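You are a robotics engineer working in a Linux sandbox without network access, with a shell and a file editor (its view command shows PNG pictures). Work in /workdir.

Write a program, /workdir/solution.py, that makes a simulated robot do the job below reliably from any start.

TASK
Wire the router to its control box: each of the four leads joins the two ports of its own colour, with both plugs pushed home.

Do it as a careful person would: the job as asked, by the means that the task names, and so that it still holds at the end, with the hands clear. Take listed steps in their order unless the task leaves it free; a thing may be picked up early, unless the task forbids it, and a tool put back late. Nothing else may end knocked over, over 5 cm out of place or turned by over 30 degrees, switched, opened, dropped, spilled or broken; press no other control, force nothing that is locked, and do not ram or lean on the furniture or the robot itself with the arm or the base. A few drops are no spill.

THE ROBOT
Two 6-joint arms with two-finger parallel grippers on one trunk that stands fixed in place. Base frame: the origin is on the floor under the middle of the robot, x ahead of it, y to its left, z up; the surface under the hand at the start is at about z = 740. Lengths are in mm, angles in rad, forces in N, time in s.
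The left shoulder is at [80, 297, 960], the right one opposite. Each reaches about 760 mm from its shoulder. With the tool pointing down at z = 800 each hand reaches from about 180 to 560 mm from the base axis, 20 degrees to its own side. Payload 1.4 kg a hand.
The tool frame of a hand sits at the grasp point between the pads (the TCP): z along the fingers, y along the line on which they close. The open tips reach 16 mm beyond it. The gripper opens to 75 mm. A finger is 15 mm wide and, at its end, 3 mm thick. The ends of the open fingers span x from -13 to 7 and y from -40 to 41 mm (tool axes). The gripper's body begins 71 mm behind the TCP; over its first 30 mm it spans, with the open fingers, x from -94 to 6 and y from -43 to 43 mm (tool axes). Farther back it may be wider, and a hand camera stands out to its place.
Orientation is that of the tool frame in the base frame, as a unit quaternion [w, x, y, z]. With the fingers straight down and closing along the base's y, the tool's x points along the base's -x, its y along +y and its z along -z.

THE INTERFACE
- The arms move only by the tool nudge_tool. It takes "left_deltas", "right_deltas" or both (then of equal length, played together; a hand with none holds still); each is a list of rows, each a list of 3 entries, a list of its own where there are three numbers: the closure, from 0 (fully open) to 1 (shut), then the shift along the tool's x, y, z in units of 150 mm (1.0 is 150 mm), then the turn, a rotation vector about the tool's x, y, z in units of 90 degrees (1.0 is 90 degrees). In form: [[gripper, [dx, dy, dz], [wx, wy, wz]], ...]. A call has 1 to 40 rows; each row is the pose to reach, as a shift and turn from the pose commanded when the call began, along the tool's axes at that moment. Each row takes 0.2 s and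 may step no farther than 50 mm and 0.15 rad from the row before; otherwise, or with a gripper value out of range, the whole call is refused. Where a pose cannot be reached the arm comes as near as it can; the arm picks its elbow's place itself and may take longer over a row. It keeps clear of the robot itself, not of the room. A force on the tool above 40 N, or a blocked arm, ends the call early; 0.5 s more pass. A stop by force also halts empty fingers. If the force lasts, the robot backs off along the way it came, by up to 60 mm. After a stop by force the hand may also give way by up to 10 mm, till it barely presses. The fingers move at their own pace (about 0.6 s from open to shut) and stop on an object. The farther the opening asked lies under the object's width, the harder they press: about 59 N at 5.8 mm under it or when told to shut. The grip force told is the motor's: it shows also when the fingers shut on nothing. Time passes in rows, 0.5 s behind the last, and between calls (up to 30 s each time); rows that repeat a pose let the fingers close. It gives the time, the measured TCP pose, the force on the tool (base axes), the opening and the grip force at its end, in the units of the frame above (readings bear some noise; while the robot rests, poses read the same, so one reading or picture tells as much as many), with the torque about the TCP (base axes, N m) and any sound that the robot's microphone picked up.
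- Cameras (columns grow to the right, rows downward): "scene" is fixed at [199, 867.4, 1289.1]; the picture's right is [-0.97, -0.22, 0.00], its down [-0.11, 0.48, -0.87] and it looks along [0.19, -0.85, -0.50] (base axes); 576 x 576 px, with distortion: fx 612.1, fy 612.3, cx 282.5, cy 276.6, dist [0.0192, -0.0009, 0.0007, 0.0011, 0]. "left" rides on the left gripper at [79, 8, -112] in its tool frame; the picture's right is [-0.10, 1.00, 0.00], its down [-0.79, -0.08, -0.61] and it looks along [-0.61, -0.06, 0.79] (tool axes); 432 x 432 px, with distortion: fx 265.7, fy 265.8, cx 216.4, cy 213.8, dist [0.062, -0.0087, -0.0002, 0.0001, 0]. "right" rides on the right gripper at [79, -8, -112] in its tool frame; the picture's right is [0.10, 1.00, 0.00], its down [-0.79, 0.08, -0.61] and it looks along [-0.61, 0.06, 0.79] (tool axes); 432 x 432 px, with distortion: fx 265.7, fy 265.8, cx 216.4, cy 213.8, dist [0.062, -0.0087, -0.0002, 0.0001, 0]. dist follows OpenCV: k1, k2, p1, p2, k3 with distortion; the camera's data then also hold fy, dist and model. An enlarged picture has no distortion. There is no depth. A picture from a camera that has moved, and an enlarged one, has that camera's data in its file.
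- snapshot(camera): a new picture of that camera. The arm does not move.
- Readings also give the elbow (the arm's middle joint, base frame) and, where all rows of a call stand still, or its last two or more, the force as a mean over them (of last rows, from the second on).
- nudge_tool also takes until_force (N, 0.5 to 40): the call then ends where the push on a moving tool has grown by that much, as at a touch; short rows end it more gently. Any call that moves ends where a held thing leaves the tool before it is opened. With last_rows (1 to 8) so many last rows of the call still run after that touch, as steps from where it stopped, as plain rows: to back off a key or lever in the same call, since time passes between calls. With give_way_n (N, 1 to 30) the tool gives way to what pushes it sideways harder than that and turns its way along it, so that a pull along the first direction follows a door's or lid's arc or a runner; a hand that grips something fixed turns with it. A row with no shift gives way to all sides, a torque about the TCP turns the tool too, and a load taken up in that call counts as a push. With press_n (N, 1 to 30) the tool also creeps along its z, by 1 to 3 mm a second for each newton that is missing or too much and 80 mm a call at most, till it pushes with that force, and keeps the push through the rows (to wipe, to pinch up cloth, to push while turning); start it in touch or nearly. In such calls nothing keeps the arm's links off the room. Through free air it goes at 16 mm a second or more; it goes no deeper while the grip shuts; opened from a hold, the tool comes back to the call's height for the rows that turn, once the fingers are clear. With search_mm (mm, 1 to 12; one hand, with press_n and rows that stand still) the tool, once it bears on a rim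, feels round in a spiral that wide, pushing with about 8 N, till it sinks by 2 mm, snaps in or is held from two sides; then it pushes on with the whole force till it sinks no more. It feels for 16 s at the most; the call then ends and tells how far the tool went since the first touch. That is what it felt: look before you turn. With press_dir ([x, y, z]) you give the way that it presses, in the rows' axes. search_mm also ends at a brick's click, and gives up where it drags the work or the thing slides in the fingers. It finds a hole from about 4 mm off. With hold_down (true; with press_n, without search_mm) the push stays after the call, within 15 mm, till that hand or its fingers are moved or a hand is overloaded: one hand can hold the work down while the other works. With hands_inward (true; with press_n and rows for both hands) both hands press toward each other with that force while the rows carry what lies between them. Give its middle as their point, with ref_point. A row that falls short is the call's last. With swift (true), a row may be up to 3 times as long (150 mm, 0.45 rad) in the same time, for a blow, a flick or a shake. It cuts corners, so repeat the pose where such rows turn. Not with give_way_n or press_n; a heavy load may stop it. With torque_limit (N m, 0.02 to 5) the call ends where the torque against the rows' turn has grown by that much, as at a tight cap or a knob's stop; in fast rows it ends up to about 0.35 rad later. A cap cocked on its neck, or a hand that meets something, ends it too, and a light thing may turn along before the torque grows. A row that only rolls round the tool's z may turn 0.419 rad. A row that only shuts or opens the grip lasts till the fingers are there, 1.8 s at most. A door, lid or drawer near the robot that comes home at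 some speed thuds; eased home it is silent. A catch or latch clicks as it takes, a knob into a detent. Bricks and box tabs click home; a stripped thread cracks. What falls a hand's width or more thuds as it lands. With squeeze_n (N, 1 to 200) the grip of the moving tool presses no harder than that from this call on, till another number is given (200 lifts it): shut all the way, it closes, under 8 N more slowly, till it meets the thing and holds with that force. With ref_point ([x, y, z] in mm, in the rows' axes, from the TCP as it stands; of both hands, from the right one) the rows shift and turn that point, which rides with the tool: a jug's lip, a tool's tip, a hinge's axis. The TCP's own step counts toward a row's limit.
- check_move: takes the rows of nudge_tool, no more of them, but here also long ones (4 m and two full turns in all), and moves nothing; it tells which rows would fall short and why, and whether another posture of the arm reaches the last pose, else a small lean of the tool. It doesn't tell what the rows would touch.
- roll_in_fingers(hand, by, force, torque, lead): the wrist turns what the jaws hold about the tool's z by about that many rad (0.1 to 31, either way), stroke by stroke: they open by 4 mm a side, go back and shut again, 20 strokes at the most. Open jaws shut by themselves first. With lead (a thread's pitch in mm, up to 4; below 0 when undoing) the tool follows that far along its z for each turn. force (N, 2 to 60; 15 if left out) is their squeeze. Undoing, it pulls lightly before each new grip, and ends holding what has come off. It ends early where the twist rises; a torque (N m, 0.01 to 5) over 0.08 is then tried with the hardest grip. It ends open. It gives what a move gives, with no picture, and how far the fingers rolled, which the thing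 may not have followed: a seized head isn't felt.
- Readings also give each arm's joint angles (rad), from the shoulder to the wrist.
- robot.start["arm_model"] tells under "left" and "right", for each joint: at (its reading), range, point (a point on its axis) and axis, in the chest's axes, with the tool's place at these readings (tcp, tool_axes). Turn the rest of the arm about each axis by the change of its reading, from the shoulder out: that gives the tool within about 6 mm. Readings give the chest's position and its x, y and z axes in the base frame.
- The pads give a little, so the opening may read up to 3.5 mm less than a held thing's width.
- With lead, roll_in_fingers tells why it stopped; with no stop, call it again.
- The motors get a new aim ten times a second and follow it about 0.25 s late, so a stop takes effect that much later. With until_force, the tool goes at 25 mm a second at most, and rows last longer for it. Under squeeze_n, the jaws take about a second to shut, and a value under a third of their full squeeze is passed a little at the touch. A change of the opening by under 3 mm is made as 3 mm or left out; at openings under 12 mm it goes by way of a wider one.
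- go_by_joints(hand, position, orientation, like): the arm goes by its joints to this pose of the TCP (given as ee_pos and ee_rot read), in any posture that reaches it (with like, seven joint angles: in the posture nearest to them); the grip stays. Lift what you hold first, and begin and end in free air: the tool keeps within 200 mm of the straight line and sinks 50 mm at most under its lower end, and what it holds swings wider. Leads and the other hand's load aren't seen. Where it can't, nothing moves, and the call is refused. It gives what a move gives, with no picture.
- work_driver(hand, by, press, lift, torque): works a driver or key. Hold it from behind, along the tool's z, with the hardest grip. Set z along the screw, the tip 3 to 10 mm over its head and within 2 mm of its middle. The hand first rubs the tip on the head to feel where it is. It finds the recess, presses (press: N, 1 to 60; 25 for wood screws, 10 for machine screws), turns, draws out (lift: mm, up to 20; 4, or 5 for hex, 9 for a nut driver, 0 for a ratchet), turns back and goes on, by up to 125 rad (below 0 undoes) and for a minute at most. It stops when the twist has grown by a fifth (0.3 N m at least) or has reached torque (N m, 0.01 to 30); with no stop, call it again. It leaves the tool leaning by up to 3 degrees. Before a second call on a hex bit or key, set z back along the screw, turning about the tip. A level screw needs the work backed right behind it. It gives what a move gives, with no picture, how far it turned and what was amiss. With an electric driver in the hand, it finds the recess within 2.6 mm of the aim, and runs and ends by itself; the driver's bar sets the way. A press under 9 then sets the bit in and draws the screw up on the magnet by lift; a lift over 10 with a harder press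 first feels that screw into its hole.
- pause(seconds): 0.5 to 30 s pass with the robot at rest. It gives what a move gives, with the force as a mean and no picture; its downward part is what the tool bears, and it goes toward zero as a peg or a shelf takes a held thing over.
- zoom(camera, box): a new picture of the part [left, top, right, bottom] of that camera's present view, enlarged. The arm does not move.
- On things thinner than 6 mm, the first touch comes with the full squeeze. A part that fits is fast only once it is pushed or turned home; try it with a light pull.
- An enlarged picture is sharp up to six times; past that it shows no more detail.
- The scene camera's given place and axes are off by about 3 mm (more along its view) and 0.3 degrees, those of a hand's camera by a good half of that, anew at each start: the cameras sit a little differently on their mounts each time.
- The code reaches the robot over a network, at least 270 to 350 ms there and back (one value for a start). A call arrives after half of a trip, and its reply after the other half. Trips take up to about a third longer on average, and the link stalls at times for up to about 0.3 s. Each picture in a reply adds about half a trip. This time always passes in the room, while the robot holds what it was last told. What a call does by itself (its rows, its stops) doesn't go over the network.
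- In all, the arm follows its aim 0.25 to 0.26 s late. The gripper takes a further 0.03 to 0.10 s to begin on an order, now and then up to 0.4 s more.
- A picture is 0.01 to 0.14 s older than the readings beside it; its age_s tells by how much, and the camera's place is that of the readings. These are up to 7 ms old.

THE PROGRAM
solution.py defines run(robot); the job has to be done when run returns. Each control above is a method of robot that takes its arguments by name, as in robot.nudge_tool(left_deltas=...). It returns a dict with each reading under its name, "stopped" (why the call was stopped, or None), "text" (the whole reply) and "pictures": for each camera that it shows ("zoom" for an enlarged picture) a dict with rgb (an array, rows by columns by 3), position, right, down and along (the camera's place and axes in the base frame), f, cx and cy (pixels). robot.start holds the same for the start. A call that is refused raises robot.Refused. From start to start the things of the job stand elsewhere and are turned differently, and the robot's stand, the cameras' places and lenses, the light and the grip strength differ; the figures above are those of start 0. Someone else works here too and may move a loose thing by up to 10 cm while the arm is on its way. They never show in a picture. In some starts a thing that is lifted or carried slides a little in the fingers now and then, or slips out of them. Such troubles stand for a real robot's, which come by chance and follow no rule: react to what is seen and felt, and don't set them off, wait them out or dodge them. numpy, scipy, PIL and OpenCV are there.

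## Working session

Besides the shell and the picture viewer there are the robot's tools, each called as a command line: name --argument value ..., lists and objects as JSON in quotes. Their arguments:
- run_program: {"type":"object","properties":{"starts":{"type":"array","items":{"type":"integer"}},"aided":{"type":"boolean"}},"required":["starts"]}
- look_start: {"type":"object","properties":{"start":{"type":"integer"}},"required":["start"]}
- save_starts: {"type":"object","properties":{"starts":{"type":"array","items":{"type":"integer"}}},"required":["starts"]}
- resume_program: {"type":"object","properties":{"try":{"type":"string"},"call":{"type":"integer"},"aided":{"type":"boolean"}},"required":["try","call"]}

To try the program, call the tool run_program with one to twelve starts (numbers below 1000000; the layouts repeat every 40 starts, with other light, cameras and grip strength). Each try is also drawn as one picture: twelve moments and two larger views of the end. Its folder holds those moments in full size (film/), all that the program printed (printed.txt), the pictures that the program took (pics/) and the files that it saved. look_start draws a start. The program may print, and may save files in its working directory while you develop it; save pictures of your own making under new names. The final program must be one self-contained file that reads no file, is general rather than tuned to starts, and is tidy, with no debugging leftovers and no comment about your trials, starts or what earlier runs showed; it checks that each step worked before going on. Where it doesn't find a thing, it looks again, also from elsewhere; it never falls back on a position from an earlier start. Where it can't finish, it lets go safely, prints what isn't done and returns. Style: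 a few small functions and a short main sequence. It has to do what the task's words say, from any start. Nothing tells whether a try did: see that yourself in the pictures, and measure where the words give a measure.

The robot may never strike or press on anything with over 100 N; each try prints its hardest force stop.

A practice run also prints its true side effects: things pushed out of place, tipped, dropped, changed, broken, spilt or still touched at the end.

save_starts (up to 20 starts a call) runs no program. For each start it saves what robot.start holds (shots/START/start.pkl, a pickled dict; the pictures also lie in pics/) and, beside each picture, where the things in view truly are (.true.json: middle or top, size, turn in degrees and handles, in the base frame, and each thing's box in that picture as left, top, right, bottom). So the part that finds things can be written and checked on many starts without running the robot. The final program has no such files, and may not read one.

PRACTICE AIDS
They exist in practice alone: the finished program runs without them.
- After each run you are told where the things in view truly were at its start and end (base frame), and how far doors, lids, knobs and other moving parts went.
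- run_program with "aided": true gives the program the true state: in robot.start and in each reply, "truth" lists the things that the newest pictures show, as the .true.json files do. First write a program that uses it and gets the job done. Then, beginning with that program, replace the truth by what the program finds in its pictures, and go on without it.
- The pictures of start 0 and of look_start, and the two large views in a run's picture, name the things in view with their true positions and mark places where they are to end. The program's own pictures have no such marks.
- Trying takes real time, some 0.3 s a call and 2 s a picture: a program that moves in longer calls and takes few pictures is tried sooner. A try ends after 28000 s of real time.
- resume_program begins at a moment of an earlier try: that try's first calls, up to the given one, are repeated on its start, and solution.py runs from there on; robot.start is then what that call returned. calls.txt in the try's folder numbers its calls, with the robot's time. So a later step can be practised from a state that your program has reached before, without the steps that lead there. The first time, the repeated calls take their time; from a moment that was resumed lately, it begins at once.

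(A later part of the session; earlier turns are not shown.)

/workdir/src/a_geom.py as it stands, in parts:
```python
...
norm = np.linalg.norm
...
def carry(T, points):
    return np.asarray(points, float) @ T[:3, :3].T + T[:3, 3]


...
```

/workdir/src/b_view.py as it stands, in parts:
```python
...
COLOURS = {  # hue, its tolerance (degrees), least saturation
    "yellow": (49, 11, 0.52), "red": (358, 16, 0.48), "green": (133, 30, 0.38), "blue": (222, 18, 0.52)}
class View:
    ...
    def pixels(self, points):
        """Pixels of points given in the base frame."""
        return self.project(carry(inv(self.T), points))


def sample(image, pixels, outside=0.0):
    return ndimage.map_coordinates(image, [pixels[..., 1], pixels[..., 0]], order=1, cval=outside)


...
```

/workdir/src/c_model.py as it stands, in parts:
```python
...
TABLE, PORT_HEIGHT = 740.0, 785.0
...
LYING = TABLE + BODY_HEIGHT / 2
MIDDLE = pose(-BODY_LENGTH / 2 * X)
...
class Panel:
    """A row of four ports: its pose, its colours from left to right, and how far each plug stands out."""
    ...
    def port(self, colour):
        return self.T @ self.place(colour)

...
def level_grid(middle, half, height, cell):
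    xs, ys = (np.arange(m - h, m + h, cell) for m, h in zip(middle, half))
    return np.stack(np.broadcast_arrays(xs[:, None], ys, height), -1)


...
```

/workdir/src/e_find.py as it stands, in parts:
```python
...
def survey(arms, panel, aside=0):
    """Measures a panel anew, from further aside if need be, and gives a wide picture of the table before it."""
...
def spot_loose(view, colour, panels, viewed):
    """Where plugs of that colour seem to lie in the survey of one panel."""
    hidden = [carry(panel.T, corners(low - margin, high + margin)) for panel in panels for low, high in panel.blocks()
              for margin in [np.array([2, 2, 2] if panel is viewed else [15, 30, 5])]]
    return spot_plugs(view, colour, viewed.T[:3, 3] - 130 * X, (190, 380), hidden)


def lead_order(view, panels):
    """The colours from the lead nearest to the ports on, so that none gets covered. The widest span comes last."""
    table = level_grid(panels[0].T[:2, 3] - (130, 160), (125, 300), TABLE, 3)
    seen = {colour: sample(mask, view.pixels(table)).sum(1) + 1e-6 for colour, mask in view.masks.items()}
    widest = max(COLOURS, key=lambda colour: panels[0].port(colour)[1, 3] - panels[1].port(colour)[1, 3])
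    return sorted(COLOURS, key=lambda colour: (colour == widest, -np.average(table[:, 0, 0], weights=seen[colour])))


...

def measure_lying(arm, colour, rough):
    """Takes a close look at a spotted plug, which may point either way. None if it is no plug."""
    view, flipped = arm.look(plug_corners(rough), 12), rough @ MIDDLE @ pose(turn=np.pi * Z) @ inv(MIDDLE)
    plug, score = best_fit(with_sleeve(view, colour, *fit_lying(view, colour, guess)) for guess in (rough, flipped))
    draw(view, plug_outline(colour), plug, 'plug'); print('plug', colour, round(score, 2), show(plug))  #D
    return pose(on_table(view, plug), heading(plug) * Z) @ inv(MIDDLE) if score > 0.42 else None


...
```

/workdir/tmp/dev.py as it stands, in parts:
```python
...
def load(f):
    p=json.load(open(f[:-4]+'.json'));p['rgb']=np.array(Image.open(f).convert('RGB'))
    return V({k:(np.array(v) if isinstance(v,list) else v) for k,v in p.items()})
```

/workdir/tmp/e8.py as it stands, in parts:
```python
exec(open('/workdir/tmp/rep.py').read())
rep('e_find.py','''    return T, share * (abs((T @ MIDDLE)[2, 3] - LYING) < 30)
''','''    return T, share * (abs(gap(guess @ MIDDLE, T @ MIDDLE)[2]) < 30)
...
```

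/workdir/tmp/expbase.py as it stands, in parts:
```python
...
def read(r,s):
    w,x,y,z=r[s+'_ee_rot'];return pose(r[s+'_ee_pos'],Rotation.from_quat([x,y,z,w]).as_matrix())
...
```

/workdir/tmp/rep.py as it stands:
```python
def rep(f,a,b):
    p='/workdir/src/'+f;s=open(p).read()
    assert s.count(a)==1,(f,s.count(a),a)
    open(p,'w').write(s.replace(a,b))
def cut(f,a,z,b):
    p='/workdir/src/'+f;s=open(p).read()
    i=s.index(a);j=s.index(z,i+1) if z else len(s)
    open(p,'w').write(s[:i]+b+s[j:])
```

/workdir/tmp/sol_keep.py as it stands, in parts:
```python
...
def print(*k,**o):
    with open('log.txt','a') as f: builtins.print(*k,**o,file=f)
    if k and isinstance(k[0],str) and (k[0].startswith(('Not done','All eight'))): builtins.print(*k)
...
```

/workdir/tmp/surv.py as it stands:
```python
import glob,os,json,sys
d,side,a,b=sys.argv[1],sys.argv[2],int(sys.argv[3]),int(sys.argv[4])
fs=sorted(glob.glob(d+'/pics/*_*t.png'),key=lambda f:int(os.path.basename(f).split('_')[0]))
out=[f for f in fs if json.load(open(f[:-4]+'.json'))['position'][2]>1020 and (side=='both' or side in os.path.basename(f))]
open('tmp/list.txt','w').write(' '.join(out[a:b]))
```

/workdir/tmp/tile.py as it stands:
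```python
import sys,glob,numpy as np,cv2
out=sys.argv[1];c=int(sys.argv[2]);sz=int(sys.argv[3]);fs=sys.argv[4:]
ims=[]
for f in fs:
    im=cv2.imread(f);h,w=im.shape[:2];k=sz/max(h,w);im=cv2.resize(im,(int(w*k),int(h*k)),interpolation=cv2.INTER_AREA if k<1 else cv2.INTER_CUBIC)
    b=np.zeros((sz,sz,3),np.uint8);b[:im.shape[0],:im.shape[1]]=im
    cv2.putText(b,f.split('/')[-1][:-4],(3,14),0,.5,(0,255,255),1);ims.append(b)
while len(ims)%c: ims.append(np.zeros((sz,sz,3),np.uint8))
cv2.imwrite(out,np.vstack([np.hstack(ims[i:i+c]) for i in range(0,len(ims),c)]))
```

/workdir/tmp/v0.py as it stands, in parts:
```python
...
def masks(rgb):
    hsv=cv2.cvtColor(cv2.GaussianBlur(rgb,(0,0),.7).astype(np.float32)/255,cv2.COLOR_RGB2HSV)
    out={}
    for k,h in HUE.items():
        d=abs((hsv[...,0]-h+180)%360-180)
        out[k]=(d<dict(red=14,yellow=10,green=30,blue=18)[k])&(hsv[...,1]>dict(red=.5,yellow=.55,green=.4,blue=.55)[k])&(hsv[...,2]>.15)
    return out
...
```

run_program --starts '[3003,4003,4043,4083,4123,4163,3024,3025,3030,3032,3037,4039]'

```text
start 3003: the program ran to its end; ended at 791 s after 457 calls; force stops 0; side effects: none; picture: runs/041_start3003/film.png
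truly, at the start (base frame, mm): yellow lead middle [371.0, 83.0, 744.0]; yellow plug middle [319.0, 334.0, 748.0], turned 18.0 degrees; yellow plug middle [372.0, -173.0, 748.0], turned -179.0 degrees; red lead middle [377.0, 242.0, 744.0]; red plug middle [365.0, 501.0, 748.0], turned -1.0 degrees; red plug middle [445.0, 0.0, 751.0], turned -146.0 degrees; green lead middle [442.0, 191.0, 743.0]; green plug middle [451.0, 453.0, 748.0], turned -2.0 degrees; green plug middle [435.0, -71.0, 748.0], turned 178.0 degrees; blue lead middle [517.0, 130.0, 743.0]; blue plug middle [505.0, 391.0, 748.0], turned 3.0 degrees; blue plug middle [531.0, -131.0, 748.0], turned -177.0 degrees; side slat middle [460.0, -356.0, 763.0], turned 0.0 degrees; side slat middle [460.0, -318.0, 763.0], turned 0.0 degrees; side slat middle [460.0, -280.0, 763.0], turned 0.0 degrees; handle bar middle [362.0, -540.0, 749.0], turned -90.0 degrees
truly, at the end (base frame, mm): yellow lead middle [444.0, 165.0, 773.0]; yellow plug middle [523.0, 373.0, 785.0], turned -89.0 degrees; yellow plug middle [523.0, -39.0, 785.0], turned -91.0 degrees; red lead middle [398.0, 217.0, 760.0]; red plug middle [523.0, 327.0, 785.0], turned -90.0 degrees; red plug middle [523.0, 99.0, 785.0], turned -90.0 degrees; green lead middle [404.0, 144.0, 758.0]; green plug middle [525.0, 281.0, 785.0], turned -90.0 degrees; green plug middle [525.0, 7.0, 785.0], turned -90.0 degrees; blue lead middle [428.0, 233.0, 758.0]; blue plug middle [524.0, 419.0, 785.0], turned -89.0 degrees; blue plug middle [524.0, 53.0, 784.0], turned -90.0 degrees; handle bar middle [362.0, -540.0, 749.0], turned -90.0 degrees; side slat middle [460.0, -356.0, 763.0], turned 0.0 degrees; side slat middle [460.0, -318.0, 763.0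], turned 0.0 degrees; side slat middle [460.0, -280.0, 763.0], turned 0.0 degrees
All eight plugs are home.

start 4003: the program ran to its end; ended at 1936 s after 1196 calls; force stops 0; side effects: none; picture: runs/041_start4003/film.png
truly, at the start (base frame, mm): yellow lead middle [371.0, 83.0, 744.0]; yellow plug middle [319.0, 334.0, 748.0], turned 18.0 degrees; yellow plug middle [372.0, -173.0, 748.0], turned -179.0 degrees; red lead middle [377.0, 242.0, 744.0]; red plug middle [365.0, 501.0, 748.0], turned -1.0 degrees; red plug middle [445.0, 0.0, 751.0], turned -146.0 degrees; green lead middle [442.0, 191.0, 743.0]; green plug middle [451.0, 453.0, 748.0], turned -2.0 degrees; green plug middle [435.0, -71.0, 748.0], turned 178.0 degrees; blue lead middle [517.0, 130.0, 743.0]; blue plug middle [505.0, 391.0, 748.0], turned 3.0 degrees; blue plug middle [531.0, -131.0, 748.0], turned -177.0 degrees; side slat middle [460.0, -356.0, 763.0], turned 0.0 degrees; side slat middle [460.0, -318.0, 763.0], turned 0.0 degrees; side slat middle [460.0, -280.0, 763.0], turned 0.0 degrees; handle bar middle [362.0, -540.0, 749.0], turned -90.0 degrees
truly, at the end (base frame, mm): yellow lead middle [351.0, 273.0, 716.0]; yellow plug middle [266.0, 248.0, 518.0], turned 51.0 degrees; yellow plug middle [523.0, 373.0, 785.0], turned -89.0 degrees; red lead middle [417.0, 247.0, 767.0]; red plug middle [523.0, 327.0, 785.0], turned -90.0 degrees; red plug middle [523.0, 100.0, 785.0], turned -92.0 degrees; green lead middle [405.0, 146.0, 759.0]; green plug middle [525.0, 281.0, 785.0], turned -90.0 degrees; green plug middle [525.0, 7.0, 785.0], turned -89.0 degrees; blue lead middle [429.0, 234.0, 758.0]; blue plug middle [524.0, 419.0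, 785.0], turned -90.0 degrees; blue plug middle [524.0, 53.0, 785.0], turned -90.0 degrees; handle bar middle [362.0, -540.0, 749.0], turned -90.0 degrees; side slat middle [460.0, -356.0, 763.0], turned 0.0 degrees; side slat middle [460.0, -318.0, 763.0], turned 0.0 degrees; side slat middle [460.0, -280.0, 763.0], turned 0.0 degrees
Not done: yellow plug at the right box

start 4043: the program ran to its end; ended at 2000 s after 1173 calls; force stops 0; side effects: none; picture: runs/041_start4043/film.png
truly, at the start (base frame, mm): yellow lead middle [371.0, 83.0, 744.0]; yellow plug middle [319.0, 334.0, 748.0], turned 18.0 degrees; yellow plug middle [372.0, -173.0, 748.0], turned -179.0 degrees; red lead middle [377.0, 242.0, 744.0]; red plug middle [365.0, 501.0, 748.0], turned -1.0 degrees; red plug middle [445.0, 0.0, 751.0], turned -146.0 degrees; green lead middle [442.0, 191.0, 743.0]; green plug middle [451.0, 453.0, 748.0], turned -2.0 degrees; green plug middle [435.0, -71.0, 748.0], turned 178.0 degrees; blue lead middle [517.0, 130.0, 743.0]; blue plug middle [505.0, 391.0, 748.0], turned 3.0 degrees; blue plug middle [531.0, -131.0, 748.0], turned -177.0 degrees; side slat middle [460.0, -356.0, 763.0], turned 0.0 degrees; side slat middle [460.0, -318.0, 763.0], turned 0.0 degrees; side slat middle [460.0, -280.0, 763.0], turned 0.0 degrees; handle bar middle [362.0, -540.0, 749.0], turned -90.0 degrees
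truly, at the end (base frame, mm): yellow lead middle [349.0, 273.0, 715.0]; yellow plug middle [264.0, 245.0, 516.0], turned 78.0 degrees; yellow plug middle [523.0, 373.0, 785.0], turned -96.0 degrees; red lead middle [421.0, 247.0, 769.0]; red plug middle [523.0, 327.0, 785.0], turned -90.0 degrees; red plug middle [523.0, 100.0, 785.0], turned -91.0 degrees; green lead middle [405.0, 147.0, 759.0]; green plug middle [525.0, 281.0, 785.0], turned -90.0 degrees; green plug middle [525.0, 7.0, 785.0], turned -89.0 degrees; blue lead middle [429.0, 233.0, 758.0]; blue plug middle [524.0, 419.0, 785.0], turned -90.0 degrees; blue plug middle [525.0, 53.0, 785.0], turned -90.0 degrees; handle bar middle [362.0, -540.0, 749.0], turned -90.0 degrees; side slat middle [460.0, -356.0, 763.0], turned 0.0 degrees; side slat middle [460.0, -318.0, 763.0], turned 0.0 degrees; side slat middle [460.0, -280.0, 763.0], turned 0.0 degrees
Not done: yellow plug at the right box

start 4083: the program ran to its end; ended at 1773 s after 1101 calls; force stops 1, the hardest at 43 N; side effects: none; picture: runs/041_start4083/film.png
truly, at the start (base frame, mm): yellow lead middle [371.0, 83.0, 744.0]; yellow plug middle [319.0, 334.0, 748.0], turned 18.0 degrees; yellow plug middle [372.0, -173.0, 748.0], turned -179.0 degrees; red lead middle [377.0, 242.0, 744.0]; red plug middle [365.0, 501.0, 748.0], turned -1.0 degrees; red plug middle [445.0, 0.0, 751.0], turned -146.0 degrees; green lead middle [442.0, 191.0, 743.0]; green plug middle [451.0, 453.0, 748.0], turned -2.0 degrees; green plug middle [435.0, -71.0, 748.0], turned 178.0 degrees; blue lead middle [517.0, 130.0, 743.0]; blue plug middle [505.0, 391.0, 748.0], turned 3.0 degrees; blue plug middle [531.0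, -131.0, 748.0], turned -177.0 degrees; side slat middle [460.0, -356.0, 763.0], turned 0.0 degrees; side slat middle [460.0, -318.0, 763.0], turned 0.0 degrees; side slat middle [460.0, -280.0, 763.0], turned 0.0 degrees; handle bar middle [362.0, -540.0, 749.0], turned -90.0 degrees
truly, at the end (base frame, mm): yellow lead middle [351.0, 270.0, 718.0]; yellow plug middle [262.0, 241.0, 523.0], turned 87.0 degrees; yellow plug middle [523.0, 373.0, 785.0], turned 89.0 degrees; red lead middle [417.0, 246.0, 767.0]; red plug middle [523.0, 327.0, 785.0], turned -90.0 degrees; red plug middle [523.0, 99.0, 785.0], turned -91.0 degrees; green lead middle [405.0, 143.0, 759.0]; green plug middle [525.0, 281.0, 785.0], turned -90.0 degrees; green plug middle [525.0, 7.0, 785.0], turned -89.0 degrees; blue lead middle [429.0, 234.0, 758.0]; blue plug middle [524.0, 419.0, 785.0], turned -90.0 degrees; blue plug middle [524.0, 53.0, 785.0], turned -90.0 degrees; handle bar middle [362.0, -540.0, 749.0], turned -90.0 degrees; side slat middle [460.0, -356.0, 763.0], turned 0.0 degrees; side slat middle [460.0, -318.0, 763.0], turned 0.0 degrees; side slat middle [460.0, -280.0, 763.0], turned 0.0 degrees
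Not done: yellow plug at the right box

start 4123: the program ran to its end; ended at 2087 s after 1283 calls; force stops 1, the hardest at 40 N; side effects: none; picture: runs/041_start4123/film.png
truly, at the start (base frame, mm): yellow lead middle [371.0, 83.0, 744.0]; yellow plug middle [319.0, 334.0, 748.0], turned 18.0 degrees; yellow plug middle [372.0, -173.0, 748.0], turned -179.0 degrees; red lead middle [377.0, 242.0, 744.0]; red plug middle [365.0, 501.0, 748.0], turned -1.0 degrees; red plug middle [445.0, 0.0, 751.0], turned -146.0 degrees; green lead middle [442.0, 191.0, 743.0]; green plug middle [451.0, 453.0, 748.0], turned -2.0 degrees; green plug middle [435.0, -71.0, 748.0], turned 178.0 degrees; blue lead middle [517.0, 130.0, 743.0]; blue plug middle [505.0, 391.0, 748.0], turned 3.0 degrees; blue plug middle [531.0, -131.0, 748.0], turned -177.0 degrees; side slat middle [460.0, -356.0, 763.0], turned 0.0 degrees; side slat middle [460.0, -318.0, 763.0], turned 0.0 degrees; side slat middle [460.0, -280.0, 763.0], turned 0.0 degrees; handle bar middle [362.0, -540.0, 749.0], turned -90.0 degrees
truly, at the end (base frame, mm): yellow lead middle [351.0, 271.0, 715.0]; yellow plug middle [266.0, 242.0, 517.0], turned 51.0 degrees; yellow plug middle [523.0, 373.0, 785.0], turned -89.0 degrees; red lead middle [418.0, 246.0, 768.0]; red plug middle [523.0, 327.0, 785.0], turned -90.0 degrees; red plug middle [523.0, 99.0, 785.0], turned -91.0 degrees; green lead middle [405.0, 146.0, 759.0]; green plug middle [525.0, 281.0, 785.0], turned -90.0 degrees; green plug middle [525.0, 7.0, 785.0], turned -89.0 degrees; blue lead middle [428.0, 234.0, 759.0]; blue plug middle [524.0, 419.0, 785.0], turned -89.0 degrees; blue plug middle [524.0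, 53.0, 785.0], turned -90.0 degrees; handle bar middle [362.0, -540.0, 749.0], turned -90.0 degrees; side slat middle [460.0, -356.0, 763.0], turned 0.0 degrees; side slat middle [460.0, -318.0, 763.0], turned 0.0 degrees; side slat middle [460.0, -280.0, 763.0], turned 0.0 degrees
Not done: yellow plug at the right box

start 4163: the program ran to its end; ended at 1915 s after 1161 calls; force stops 0; side effects: none; picture: runs/041_start4163/film.png
truly, at the start (base frame, mm): yellow lead middle [371.0, 83.0, 744.0]; yellow plug middle [319.0, 334.0, 748.0], turned 18.0 degrees; yellow plug middle [372.0, -173.0, 748.0], turned -179.0 degrees; red lead middle [377.0, 242.0, 744.0]; red plug middle [365.0, 501.0, 748.0], turned -1.0 degrees; red plug middle [445.0, 0.0, 751.0], turned -146.0 degrees; green lead middle [442.0, 191.0, 743.0]; green plug middle [451.0, 453.0, 748.0], turned -2.0 degrees; green plug middle [435.0, -71.0, 748.0], turned 178.0 degrees; blue lead middle [517.0, 130.0, 743.0]; blue plug middle [505.0, 391.0, 748.0], turned 3.0 degrees; blue plug middle [531.0, -131.0, 748.0], turned -177.0 degrees; side slat middle [460.0, -356.0, 763.0], turned 0.0 degrees; side slat middle [460.0, -318.0, 763.0], turned 0.0 degrees; side slat middle [460.0, -280.0, 763.0], turned 0.0 degrees; handle bar middle [362.0, -540.0, 749.0], turned -90.0 degrees
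truly, at the end (base frame, mm): yellow lead middle [350.0, 276.0, 714.0]; yellow plug middle [267.0, 253.0, 514.0], turned 48.0 degrees; yellow plug middle [523.0, 372.0, 785.0], turned -89.0 degrees; red lead middle [417.0, 247.0, 768.0]; red plug middle [523.0, 327.0, 785.0], turned -90.0 degrees; red plug middle [523.0, 100.0, 785.0], turned -92.0 degrees; green lead middle [404.0, 146.0, 759.0]; green plug middle [525.0, 281.0, 785.0], turned -90.0 degrees; green plug middle [525.0, 7.0, 785.0], turned -90.0 degrees; blue lead middle [428.0, 232.0, 758.0]; blue plug middle [524.0, 418.0, 785.0], turned -88.0 degrees; blue plug middle [525.0, 53.0, 785.0], turned -90.0 degrees; handle bar middle [362.0, -540.0, 749.0], turned -90.0 degrees; side slat middle [460.0, -356.0, 763.0], turned 0.0 degrees; side slat middle [460.0, -318.0, 763.0], turned 0.0 degrees; side slat middle [460.0, -280.0, 763.0], turned 0.0 degrees
Not done: yellow plug at the right box

start 3024: the program ran to its end; ended at 710 s after 435 calls; force stops 0; side effects: none; picture: runs/041_start3024/film.png
truly, at the start (base frame, mm): yellow lead middle [306.0, 38.0, 743.0]; yellow plug middle [319.0, 298.0, 748.0], turned -13.0 degrees; yellow plug middle [302.0, -221.0, 748.0], turned 178.0 degrees; red lead middle [338.0, 113.0, 743.0]; red plug middle [333.0, 373.0, 748.0], turned 1.0 degrees; red plug middle [342.0, -147.0, 748.0], turned -179.0 degrees; green lead middle [382.0, 87.0, 743.0]; green plug middle [389.0, 349.0, 748.0], turned -1.0 degrees; green plug middle [376.0, -175.0, 748.0], turned 179.0 degrees; blue lead middle [451.0, 79.0, 743.0]; blue plug middle [443.0, 340.0, 748.0], turned 2.0 degrees; blue plug middle [463.0, -182.0, 748.0], turned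 -178.0 degrees; side slat middle [410.0, -418.0, 763.0], turned 0.0 degrees; side slat middle [410.0, -456.0, 763.0], turned 0.0 degrees; side slat middle [410.0, -380.0, 763.0], turned 0.0 degrees; short divider middle [430.0, -325.0, 789.0], turned 0.0 degrees
truly, at the end (base frame, mm): yellow lead middle [393.0, 65.0, 776.0]; yellow plug middle [473.0, 273.0, 785.0], turned -89.0 degrees; yellow plug middle [472.0, -139.0, 786.0], turned -90.0 degrees; red lead middle [347.0, 112.0, 759.0]; red plug middle [473.0, 227.0, 785.0], turned -90.0 degrees; red plug middle [473.0, -1.0, 785.0], turned -90.0 degrees; green lead middle [355.0, 46.0, 759.0]; green plug middle [475.0, 181.0, 785.0], turned -90.0 degrees; green plug middle [475.0, -93.0, 785.0], turned -90.0 degrees; blue lead middle [379.0, 134.0, 758.0]; blue plug middle [474.0, 319.0, 785.0], turned -90.0 degrees; blue plug middle [474.0, -47.0, 785.0], turned -90.0 degrees; side slat middle [410.0, -456.0, 763.0], turned 0.0 degrees; side slat middle [410.0, -418.0, 763.0], turned 0.0 degrees; side slat middle [410.0, -380.0, 763.0], turned 0.0 degrees; short divider middle [430.0, -325.0, 789.0], turned 0.0 degrees
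All eight plugs are home.

start 3025: the program ran to its end; ended at 696 s after 448 calls; force stops 0; side effects: none; picture: runs/041_start3025/film.png
truly, at the start (base frame, mm): yellow lead middle [294.0, -23.0, 743.0]; yellow plug middle [276.0, 236.0, 748.0], turned 4.0 degrees; yellow plug middle [312.0, -282.0, 748.0], turned -176.0 degrees; red lead middle [432.0, 138.0, 744.0]; red plug middle [425.0, 395.0, 748.0], turned -5.0 degrees; red plug middle [449.0, -118.0, 748.0], turned -172.0 degrees; green lead middle [334.0, 54.0, 743.0]; green plug middle [321.0, 316.0, 748.0], turned 3.0 degrees; green plug middle [348.0, -207.0, 748.0], turned -177.0 degrees; blue lead middle [422.0, 69.0, 743.0]; blue plug middle [395.0, 328.0, 748.0], turned 6.0 degrees; blue plug middle [445.0, -192.0, 748.0], turned -176.0 degrees; short divider middle [430.0, -279.0, 789.0], turned 0.0 degrees; short divider middle [430.0, -325.0, 789.0], turned 0.0 degrees; side slat middle [410.0, -380.0, 763.0], turned 0.0 degrees; side slat middle [410.0, -418.0, 763.0], turned 0.0 degrees
truly, at the end (base frame, mm): yellow lead middle [392.0, 65.0, 775.0]; yellow plug middle [473.0, 272.0, 785.0], turned -88.0 degrees; yellow plug middle [473.0, -139.0, 785.0], turned -90.0 degrees; red lead middle [349.0, 112.0, 758.0]; red plug middle [472.0, 227.0, 785.0], turned -90.0 degrees; red plug middle [473.0, -1.0, 785.0], turned -90.0 degrees; green lead middle [354.0, 41.0, 759.0]; green plug middle [475.0, 181.0, 785.0], turned -90.0 degrees; green plug middle [475.0, -93.0, 785.0], turned -90.0 degrees; blue lead middle [380.0, 135.0, 757.0]; blue plug middle [474.0, 319.0, 785.0], turned -90.0 degrees; blue plug middle [474.0, -47.0, 785.0], turned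 -90.0 degrees; side slat middle [410.0, -456.0, 763.0], turned 0.0 degrees; side slat middle [410.0, -418.0, 763.0], turned 0.0 degrees; side slat middle [410.0, -380.0, 763.0], turned 0.0 degrees; handle bar middle [312.0, -640.0, 749.0], turned -90.0 degrees
All eight plugs are home.

start 3030: the program ran to its end; ended at 736 s after 436 calls; force stops 0; side effects: none; picture: runs/041_start3030/film.png
truly, at the start (base frame, mm): yellow lead middle [344.0, 75.0, 743.0]; yellow plug middle [322.0, 334.0, 748.0], turned 5.0 degrees; yellow plug middle [363.0, -185.0, 748.0], turned -177.0 degrees; red lead middle [354.0, 223.0, 743.0]; red plug middle [329.0, 482.0, 748.0], turned 6.0 degrees; red plug middle [380.0, -35.0, 748.0], turned -174.0 degrees; green lead middle [429.0, 178.0, 743.0]; green plug middle [428.0, 440.0, 748.0], turned 0.0 degrees; green plug middle [432.0, -84.0, 748.0], turned -180.0 degrees; blue lead middle [489.0, 184.0, 743.0]; blue plug middle [482.0, 445.0, 748.0], turned 2.0 degrees; blue plug middle [498.0, -78.0, 748.0], turned -178.0 degrees; side slat middle [460.0, -356.0, 763.0], turned 0.0 degrees; side slat middle [460.0, -318.0, 763.0], turned 0.0 degrees; handle bar middle [362.0, -540.0, 749.0], turned -90.0 degrees; side slat middle [460.0, -280.0, 763.0], turned 0.0 degrees
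truly, at the end (base frame, mm): yellow lead middle [442.0, 166.0, 775.0]; yellow plug middle [523.0, 372.0, 785.0], turned -88.0 degrees; yellow plug middle [523.0, -39.0, 785.0], turned -90.0 degrees; red lead middle [398.0, 216.0, 760.0]; red plug middle [523.0, 327.0, 785.0], turned -90.0 degrees; red plug middle [523.0, 99.0, 785.0], turned -90.0 degrees; green lead middle [404.0, 146.0, 758.0]; green plug middle [525.0, 281.0, 785.0], turned -90.0 degrees; green plug middle [525.0, 7.0, 785.0], turned -90.0 degrees; blue lead middle [428.0, 235.0, 757.0]; blue plug middle [524.0, 419.0, 785.0], turned -89.0 degrees; blue plug middle [524.0, 53.0, 785.0], turned -90.0 degrees; handle bar middle [362.0, -540.0, 749.0], turned -90.0 degrees; side slat middle [460.0, -356.0, 763.0], turned 0.0 degrees; side slat middle [460.0, -318.0, 763.0], turned 0.0 degrees; caddy floor middle [515.0, -540.0, 749.0], turned -90.0 degrees
All eight plugs are home.

start 3032: the program ran to its end; ended at 799 s after 486 calls; force stops 0; side effects: none; picture: runs/041_start3032/film.png
truly, at the start (base frame, mm): yellow lead middle [280.0, -77.0, 743.0]; yellow plug middle [275.0, 183.0, 748.0], turned 1.0 degrees; yellow plug middle [285.0, -336.0, 748.0], turned -179.0 degrees; red lead middle [318.0, 26.0, 743.0]; red plug middle [337.0, 285.0, 748.0], turned -4.0 degrees; red plug middle [300.0, -233.0, 748.0], turned 176.0 degrees; green lead middle [388.0, 22.0, 743.0]; green plug middle [393.0, 284.0, 748.0], turned -1.0 degrees; green plug middle [385.0, -240.0, 748.0], turned 179.0 degrees; blue lead middle [457.0, -3.0, 743.0]; blue plug middle [462.0, 258.0, 748.0], turned -1.0 degrees; blue plug middle [455.0, -265.0, 748.0], turned 179.0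 degrees; short divider middle [430.0, -329.0, 789.0], turned 0.0 degrees; short divider middle [430.0, -375.0, 789.0], turned 0.0 degrees; side slat middle [410.0, -430.0, 763.0], turned 0.0 degrees; end panel middle [600.0, -400.0, 885.0], turned 180.0 degrees
truly, at the end (base frame, mm): yellow lead middle [393.0, 15.0, 776.0]; yellow plug middle [473.0, 223.0, 785.0], turned -90.0 degrees; yellow plug middle [473.0, -189.0, 785.0], turned -91.0 degrees; red lead middle [347.0, 63.0, 760.0]; red plug middle [473.0, 177.0, 785.0], turned -90.0 degrees; red plug middle [473.0, -51.0, 785.0], turned -90.0 degrees; green lead middle [354.0, -4.0, 759.0]; green plug middle [475.0, 131.0, 785.0], turned -90.0 degrees; green plug middle [475.0, -143.0, 785.0], turned -90.0 degrees; blue lead middle [379.0, 85.0, 758.0]; blue plug middle [474.0, 269.0, 785.0], turned -90.0 degrees; blue plug middle [475.0, -97.0, 785.0], turned -90.0 degrees; side slat middle [410.0, -468.0, 763.0], turned 0.0 degrees; side slat middle [410.0, -506.0, 763.0], turned 0.0 degrees; side slat middle [410.0, -430.0, 763.0], turned 0.0 degrees; short divider middle [430.0, -375.0, 789.0], turned 0.0 degrees
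All eight plugs are home.

start 3037: the program ran to its end; ended at 767 s after 450 calls; force stops 0; side effects: none; picture: runs/041_start3037/film.png
truly, at the start (base frame, mm): yellow lead middle [288.0, -81.0, 743.0]; yellow plug middle [272.0, 174.0, 748.0], turned -5.0 degrees; yellow plug middle [326.0, -335.0, 748.0], turned -175.0 degrees; red lead middle [291.0, 21.0, 744.0]; red plug middle [279.0, 280.0, 748.0], turned 5.0 degrees; red plug middle [332.0, -233.0, 748.0], turned -161.0 degrees; green lead middle [393.0, 60.0, 743.0]; green plug middle [385.0, 322.0, 748.0], turned 2.0 degrees; green plug middle [402.0, -202.0, 748.0], turned -178.0 degrees; blue lead middle [449.0, -4.0, 743.0]; blue plug middle [433.0, 256.0, 748.0], turned 4.0 degrees; blue plug middle [468.0, -265.0, 748.0], turned -176.0 degrees; short divider middle [430.0, -329.0, 789.0], turned 0.0 degrees; short divider middle [430.0, -375.0, 789.0], turned 0.0 degrees; side slat middle [410.0, -430.0, 763.0], turned 0.0 degrees; end panel middle [600.0, -400.0, 885.0], turned 180.0 degrees
truly, at the end (base frame, mm): yellow lead middle [393.0, 16.0, 776.0]; yellow plug middle [473.0, 223.0, 785.0], turned -89.0 degrees; yellow plug middle [473.0, -189.0, 785.0], turned -90.0 degrees; red lead middle [347.0, 65.0, 760.0]; red plug middle [473.0, 177.0, 785.0], turned -90.0 degrees; red plug middle [473.0, -51.0, 785.0], turned -90.0 degrees; green lead middle [353.0, -4.0, 759.0]; green plug middle [475.0, 131.0, 785.0], turned -90.0 degrees; green plug middle [475.0, -143.0, 785.0], turned -44.0 degrees; blue lead middle [379.0, 85.0, 758.0]; blue plug middle [474.0, 269.0, 785.0], turned -90.0 degrees; blue plug middle [474.0, -97.0, 785.0], turned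 -90.0 degrees; side slat middle [410.0, -468.0, 763.0], turned 0.0 degrees; short divider middle [430.0, -375.0, 789.0], turned 0.0 degrees; side slat middle [410.0, -430.0, 763.0], turned 0.0 degrees; side slat middle [410.0, -506.0, 763.0], turned 0.0 degrees
All eight plugs are home.

start 4039: the program ran to its end; ended at 764 s after 459 calls; force stops 0; side effects: none; picture: runs/041_start4039/film.png
truly, at the start (base frame, mm): yellow lead middle [347.0, 106.0, 743.0]; yellow plug middle [353.0, 366.0, 748.0], turned -1.0 degrees; yellow plug middle [342.0, -154.0, 748.0], turned 179.0 degrees; red lead middle [375.0, 246.0, 743.0]; red plug middle [375.0, 506.0, 748.0], turned 0.0 degrees; red plug middle [377.0, -14.0, 748.0], turned -180.0 degrees; green lead middle [442.0, 194.0, 743.0]; green plug middle [427.0, 455.0, 748.0], turned 3.0 degrees; green plug middle [457.0, -68.0, 748.0], turned -177.0 degrees; blue lead middle [510.0, 243.0, 743.0]; blue plug middle [512.0, 504.0, 748.0], turned 0.0 degrees; blue plug middle [511.0, -19.0, 748.0], turned 180.0 degrees; side slat middle [460.0, -356.0, 763.0], turned 0.0 degrees; side slat middle [460.0, -318.0, 763.0], turned 0.0 degrees; handle bar middle [362.0, -540.0, 749.0], turned -90.0 degrees; side slat middle [460.0, -280.0, 763.0], turned 0.0 degrees
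truly, at the end (base frame, mm): yellow lead middle [443.0, 166.0, 776.0]; yellow plug middle [523.0, 373.0, 785.0], turned -90.0 degrees; yellow plug middle [523.0, -39.0, 785.0], turned -90.0 degrees; red lead middle [397.0, 213.0, 760.0]; red plug middle [523.0, 327.0, 785.0], turned -90.0 degrees; red plug middle [523.0, 99.0, 785.0], turned -90.0 degrees; green lead middle [404.0, 143.0, 758.0]; green plug middle [525.0, 281.0, 785.0], turned -90.0 degrees; green plug middle [525.0, 7.0, 785.0], turned -90.0 degrees; blue lead middle [429.0, 235.0, 758.0]; blue plug middle [524.0, 419.0, 785.0], turned -90.0 degrees; blue plug middle [525.0, 53.0, 785.0], turned -90.0 degrees; handle bar middle [362.0, -540.0, 749.0], turned -90.0 degrees; side slat middle [460.0, -356.0, 763.0], turned 0.0 degrees; side slat middle [460.0, -318.0, 763.0], turned 0.0 degrees; caddy floor middle [515.0, -540.0, 749.0], turned -90.0 degrees
All eight plugs are home.
```

```bash
cd /workdir; for s in 3003 4003 4043 4083 4123 4163; do echo "== $s"; grep "^order\|box:\|=====\|^costs" runs/041_start$s/log.txt | tr '\n' ';' | sed 's/=====/\n/g' | head -14 | cut -c1-200; done; python3 tmp/surv.py runs/041_start4003 both 4 16; python3 tmp/tile.py tmp/t.png 4 400 $(cat tmp/list.txt)
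```

```text
== 3003
order ['bl', 'br', 'gl', 'rl', 'rr', 'gr', 'yl', 'yr'];
 blue left 7;costs {'left': 26, 'right': 'x'};blue plug, left box: the plug needs a better place for a firm grasp;
 blue left 7;costs {'left': 1, 'right': 'x'};
 blue right 7;costs {'left': 1, 'right': 41};
 green left 7;costs {'left': 8, 'right': 'x'};
 red left 7;costs {'left': 1, 'right': 'x'};
 red right 7;costs {'left': 1, 'right': 56};
 green right 7;costs {'left': 11, 'right': 9};
 yellow left 7;costs {'left': 9, 'right': 'x'};
 yellow right 7;costs {'left': 11, 'right': 31};
== 4003
order ['bl', 'br', 'gl', 'rl', 'rr', 'gr', 'yl', 'yr'];
 blue left 7;costs {'left': 23, 'right': 'x'};blue plug, left box: the plug needs a better place for a firm grasp;
 blue left 7;costs {'left': 1, 'right': 'x'};
 blue right 7;costs {'left': 2, 'right': 43};
 green left 7;costs {'left': 8, 'right': 'x'};
 red left 7;costs {'left': 1, 'right': 'x'};
 red right 7;costs {'left': 1, 'right': 56};
 green right 7;costs {'left': 11, 'right': 1};
 yellow left 7;costs {'left': 1, 'right': 86};
 yellow right 7;yellow plug, right box: no loose plug was seen;
 yellow right 7;yellow plug, right box: no loose plug was seen;
 yellow right 10;yellow plug, right box: no loose plug was seen;
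 yellow right 4;yellow plug, right box: no loose plug was seen;
 yellow right 13;yellow plug, right box: no loose plug was seen;
== 4043
order ['bl', 'br', 'gl', 'rl', 'rr', 'gr', 'yl', 'yr'];
 blue left 7;costs {'left': 29, 'right': 'x'};blue plug, left box: the plug needs a better place for a firm grasp;
 blue left 7;costs {'left': 1, 'right': 'x'};
 blue right 7;costs {'left': 1, 'right': 41};
 green left 7;costs {'left': 6, 'right': 'x'};
 red left 7;costs {'left': 1, 'right': 'x'};
 red right 7;costs {'left': 1, 'right': 56};red plug, right box: the plug does not go home;
 red right 7;costs {'left': 1, 'right': 56};
 green right 7;costs {'left': 11, 'right': 1};
 yellow left 7;costs {'left': 1, 'right': 79};
 yellow right 7;yellow plug, right box: no loose plug was seen;
 yellow right 7;yellow plug, right box: no loose plug was seen;
 yellow right 10;yellow plug, right box: no loose plug was seen;
 yellow right 4;yellow plug, right box: no loose plug was seen;
== 4083
order ['bl', 'br', 'gl', 'rl', 'rr', 'gr', 'yl', 'yr'];
 blue left 7;costs {'left': 22, 'right': 'x'};blue plug, left box: the plug needs a better place for a firm grasp;
 blue left 7;costs {'left': 1, 'right': 'x'};
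 blue right 7;costs {'left': 3, 'right': 43};
 green left 7;costs {'left': 8, 'right': 'x'};
 red left 7;costs {'left': 1, 'right': 'x'};
 red right 7;costs {'left': 1, 'right': 56};red plug, right box: the plug does not lie flat between the fingers;
 red right 7;costs {'left': 9, 'right': 56};
 green right 7;costs {'left': 11, 'right': 9};
 yellow left 7;costs {'left': 1, 'right': 79};
 yellow right 7;yellow plug, right box: no loose plug was seen;
 yellow right 7;yellow plug, right box: no loose plug was seen;
 yellow right 10;yellow plug, right box: no loose plug was seen;
 yellow right 4;yellow plug, right box: no loose plug was seen;
== 4123
order ['bl', 'br', 'gl', 'rl', 'rr', 'gr', 'yl', 'yr'];
 blue left 7;costs {'left': 22, 'right': 'x'};blue plug, left box: the plug needs a better place for a firm grasp;
 blue left 7;costs {'left': 1, 'right': 'x'};
 blue right 7;costs {'left': 3, 'right': 46};blue plug, right box: the pin does not find the hole;
 blue right 7;costs {'left': 1, 'right': 34};
 green left 7;costs {'left': 2, 'right': 'x'};
 red left 7;costs {'left': 1, 'right': 'x'};
 red right 7;costs {'left': 1, 'right': 56};
 green right 7;costs {'left': 11, 'right': 1};
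 yellow left 7;costs {'left': 1, 'right': 86};
 yellow right 7;yellow plug, right box: no loose plug was seen;
 yellow right 7;yellow plug, right box: no loose plug was seen;
 yellow right 10;yellow plug, right box: no loose plug was seen;
 yellow right 4;yellow plug, right box: no loose plug was seen;
== 4163
order ['bl', 'br', 'gl', 'rl', 'rr', 'gr', 'yl', 'yr'];
 blue left 7;costs {'left': 29, 'right': 'x'};blue plug, left box: the plug needs a better place for a firm grasp;
 blue left 7;costs {'left': 1, 'right': 'x'};
 blue right 7;costs {'left': 1, 'right': 41};
 green left 7;costs {'left': 5, 'right': 'x'};
 red left 7;costs {'left': 1, 'right': 'x'};
 red right 7;costs {'left': 1, 'right': 56};
 green right 7;costs {'left': 11, 'right': 9};green plug, right box: the fingers do not get down beside the plug;
 green right 7;costs {'left': 11, 'right': 24};
 yellow left 7;costs {'left': 1, 'right': 86};
 yellow right 7;yellow plug, right box: no loose plug was seen;
 yellow right 7;yellow plug, right box: no loose plug was seen;
 yellow right 10;yellow plug, right box: no loose plug was seen;
 yellow right 4;yellow plug, right box: no loose plug was seen;
```

View /workdir/tmp/t.png

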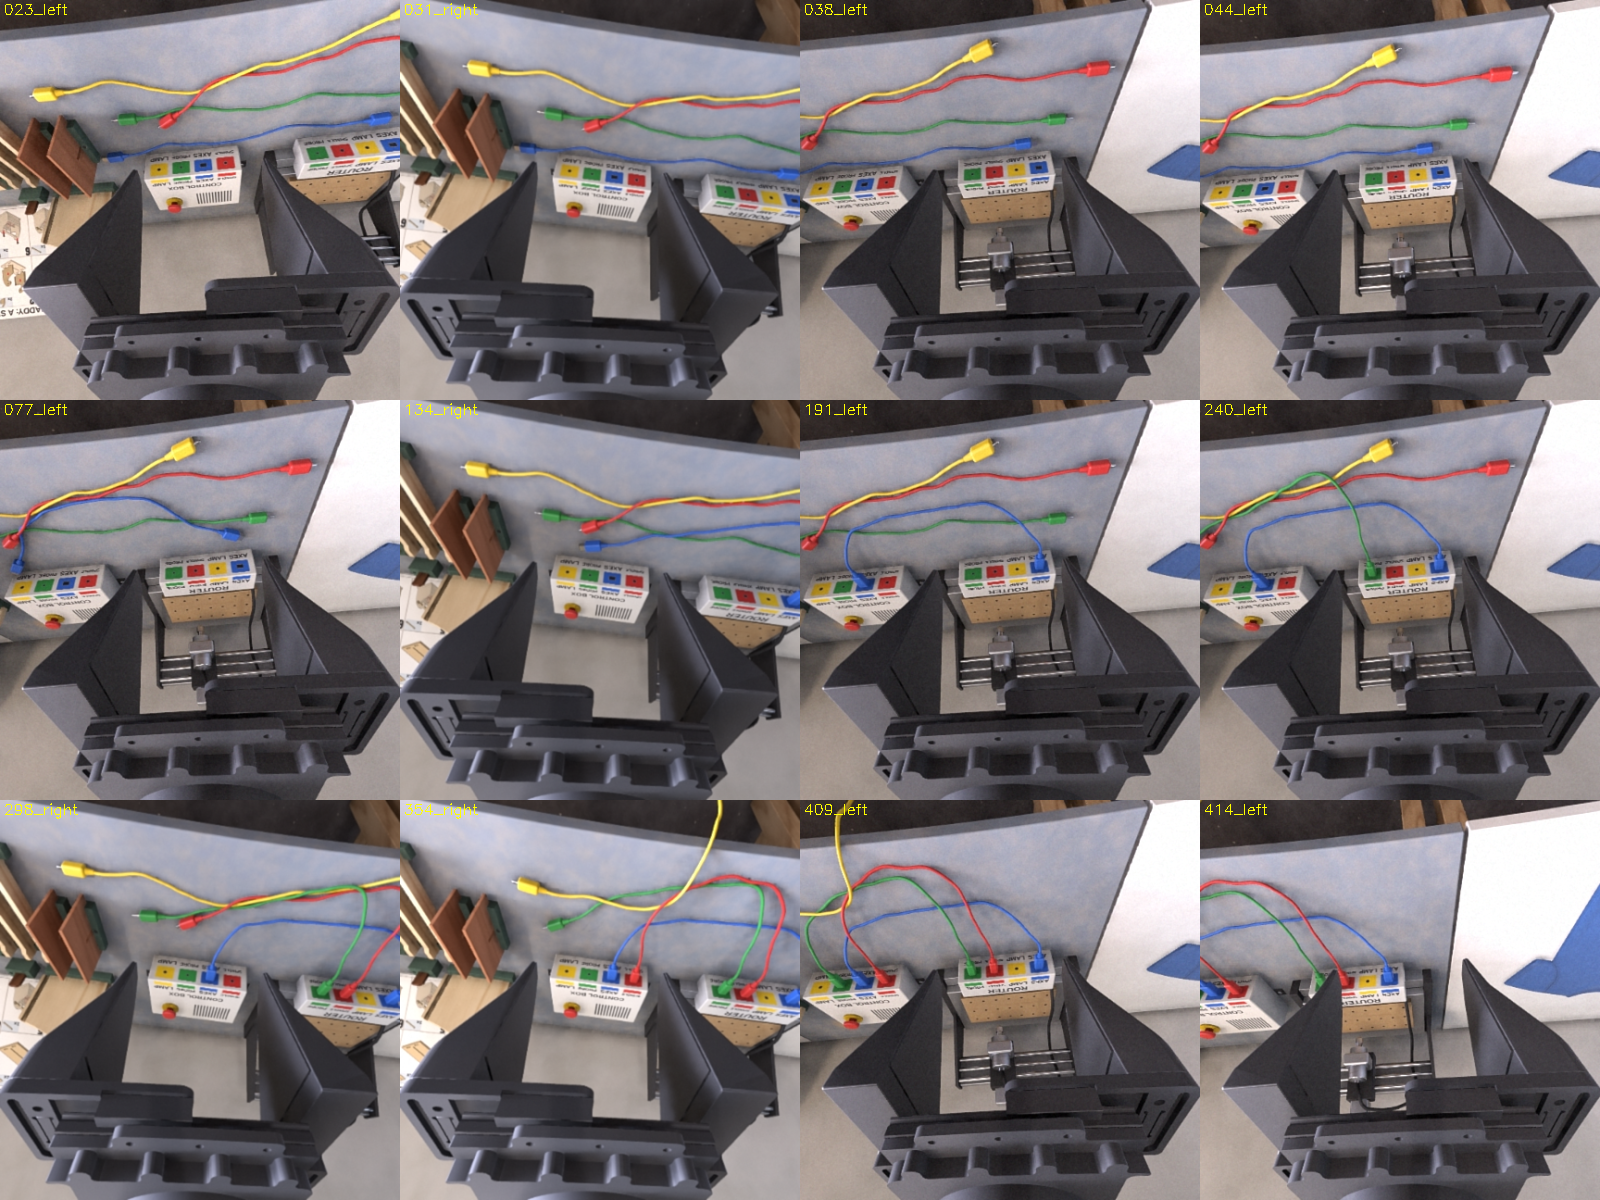

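```bash
cd /workdir && cp tmp/src_v8/* src/ && cat > tmp/e.py <<'EOF'
exec(open('/workdir/tmp/rep.py').read())
cut('e_find.py','def lead_order','def measure_lying','''def by_span(panels):
    """The colours, from the lead whose ports are closest together on."""
    return sorted(COLOURS, key=lambda colour: panels[0].port(colour)[1, 3] - panels[1].port(colour)[1, 3])


def lead_order(view, panels):
    """The colours from the lead nearest to the ports on, so that none gets covered. The widest span comes last."""
    table = level_grid(panels[0].T[:2, 3] - (130, 160), (125, 300), TABLE, 3)
    seen = {colour: sample(mask, view.pixels(table)).sum(1) + 1e-6 for colour, mask in view.masks.items()}
    *others, widest = by_span(panels)
    return sorted(others, key=lambda colour: -np.average(table[:, 0, 0], weights=seen[colour])) + [widest]


def port_order(arms, panels):
    """The ports, lead by lead. A plug goes in before a cable that would cover it or push it off the table's edge."""
    views, ports = {panel: survey(arms, panel) for panel in panels[::-1]}, []
    order = lead_order(views[panels[0]], panels)

    def lying(colours, before, inward, radius):
        place = carry(panel.port(colour), (-before, -inward * panel.arm.sign, LYING - PORT_HEIGHT))
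        return [other for other in colours if any(norm((plug @ MIDDLE)[:3, 3] - place) < radius
                                                  for plug in spot_loose(views[panel], other, panels, panel))]

    for colour, panel in itertools.product(order, panels):
        outward = panel.order[::-panel.arm.sign]
        first = lying(outward[:outward.index(colour)], 85, 45, 72)
        if colour == by_span(panels)[0] and [name for name, box in ports if box is not panel].count(colour):
            first += lying(order[-1:], 220, 0, 60)  # the slackest lead's loop will swing out this far
        ports += [(name, panel) for name in first + [colour] if (name, panel) not in ports]
    print('order', [name[0] + panel.arm.side[0] for name, panel in ports])  #D
    return ports


''')
EOF
python3 tmp/e.py; cat > tmp/x.py <<'EOF'
exec(open('/workdir/tmp/dev.py').read())
res=pickle.load(open('/workdir/tmp/lay.pkl','rb'))
for n,(pl,ps) in res.items():
    P=[Panel(*p) for p in ps]
    face=np.median([m for m in (490,540)][np.mean([p.T[0,3] for p in P])>515 if 0 else max(v[0] for s in pl.values() for v in s)>480])
    print(n,[round(min(np.hypot(x-(face-220),y-p.port('red')[1,3]) for x,y in pl['yellow'])) for p in P],end='; ')
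EOF
python3 tmp/x.py; sh mk.sh
```

```text
0 [50, 256]; 1 [90, 213]; 2 [169, 120]; 3 [16, 241]; 4 [120, 185]; 5 [124, 235]; 6 [172, 125]; 7 [61, 249]; 8 [155, 175]; 9 [191, 108]; 10 [43, 234]; 11 [99, 248]; 12 [154, 170]; 13 [65, 245]; 14 [174, 152]; 15 [112, 168]; 16 [80, 227]; 17 [124, 174]; 18 [17, 247]; 19 [103, 213]; 20 [112, 228]; 21 [79, 223]; 22 [145, 152]; 23 [118, 212]; 24 [91, 209]; 25 [7, 247]; 26 [150, 110]; 27 [108, 196]; 28 [163, 113]; 29 [131, 183]; 30 [2, 247]; 31 [109, 165]; 32 [20, 224]; 33 [81, 209]; 34 [52, 203]; 35 [157, 171]; 36 [185, 129]; 37 [6, 217]; 38 [93, 226]; 39 [56, 242]; 
```

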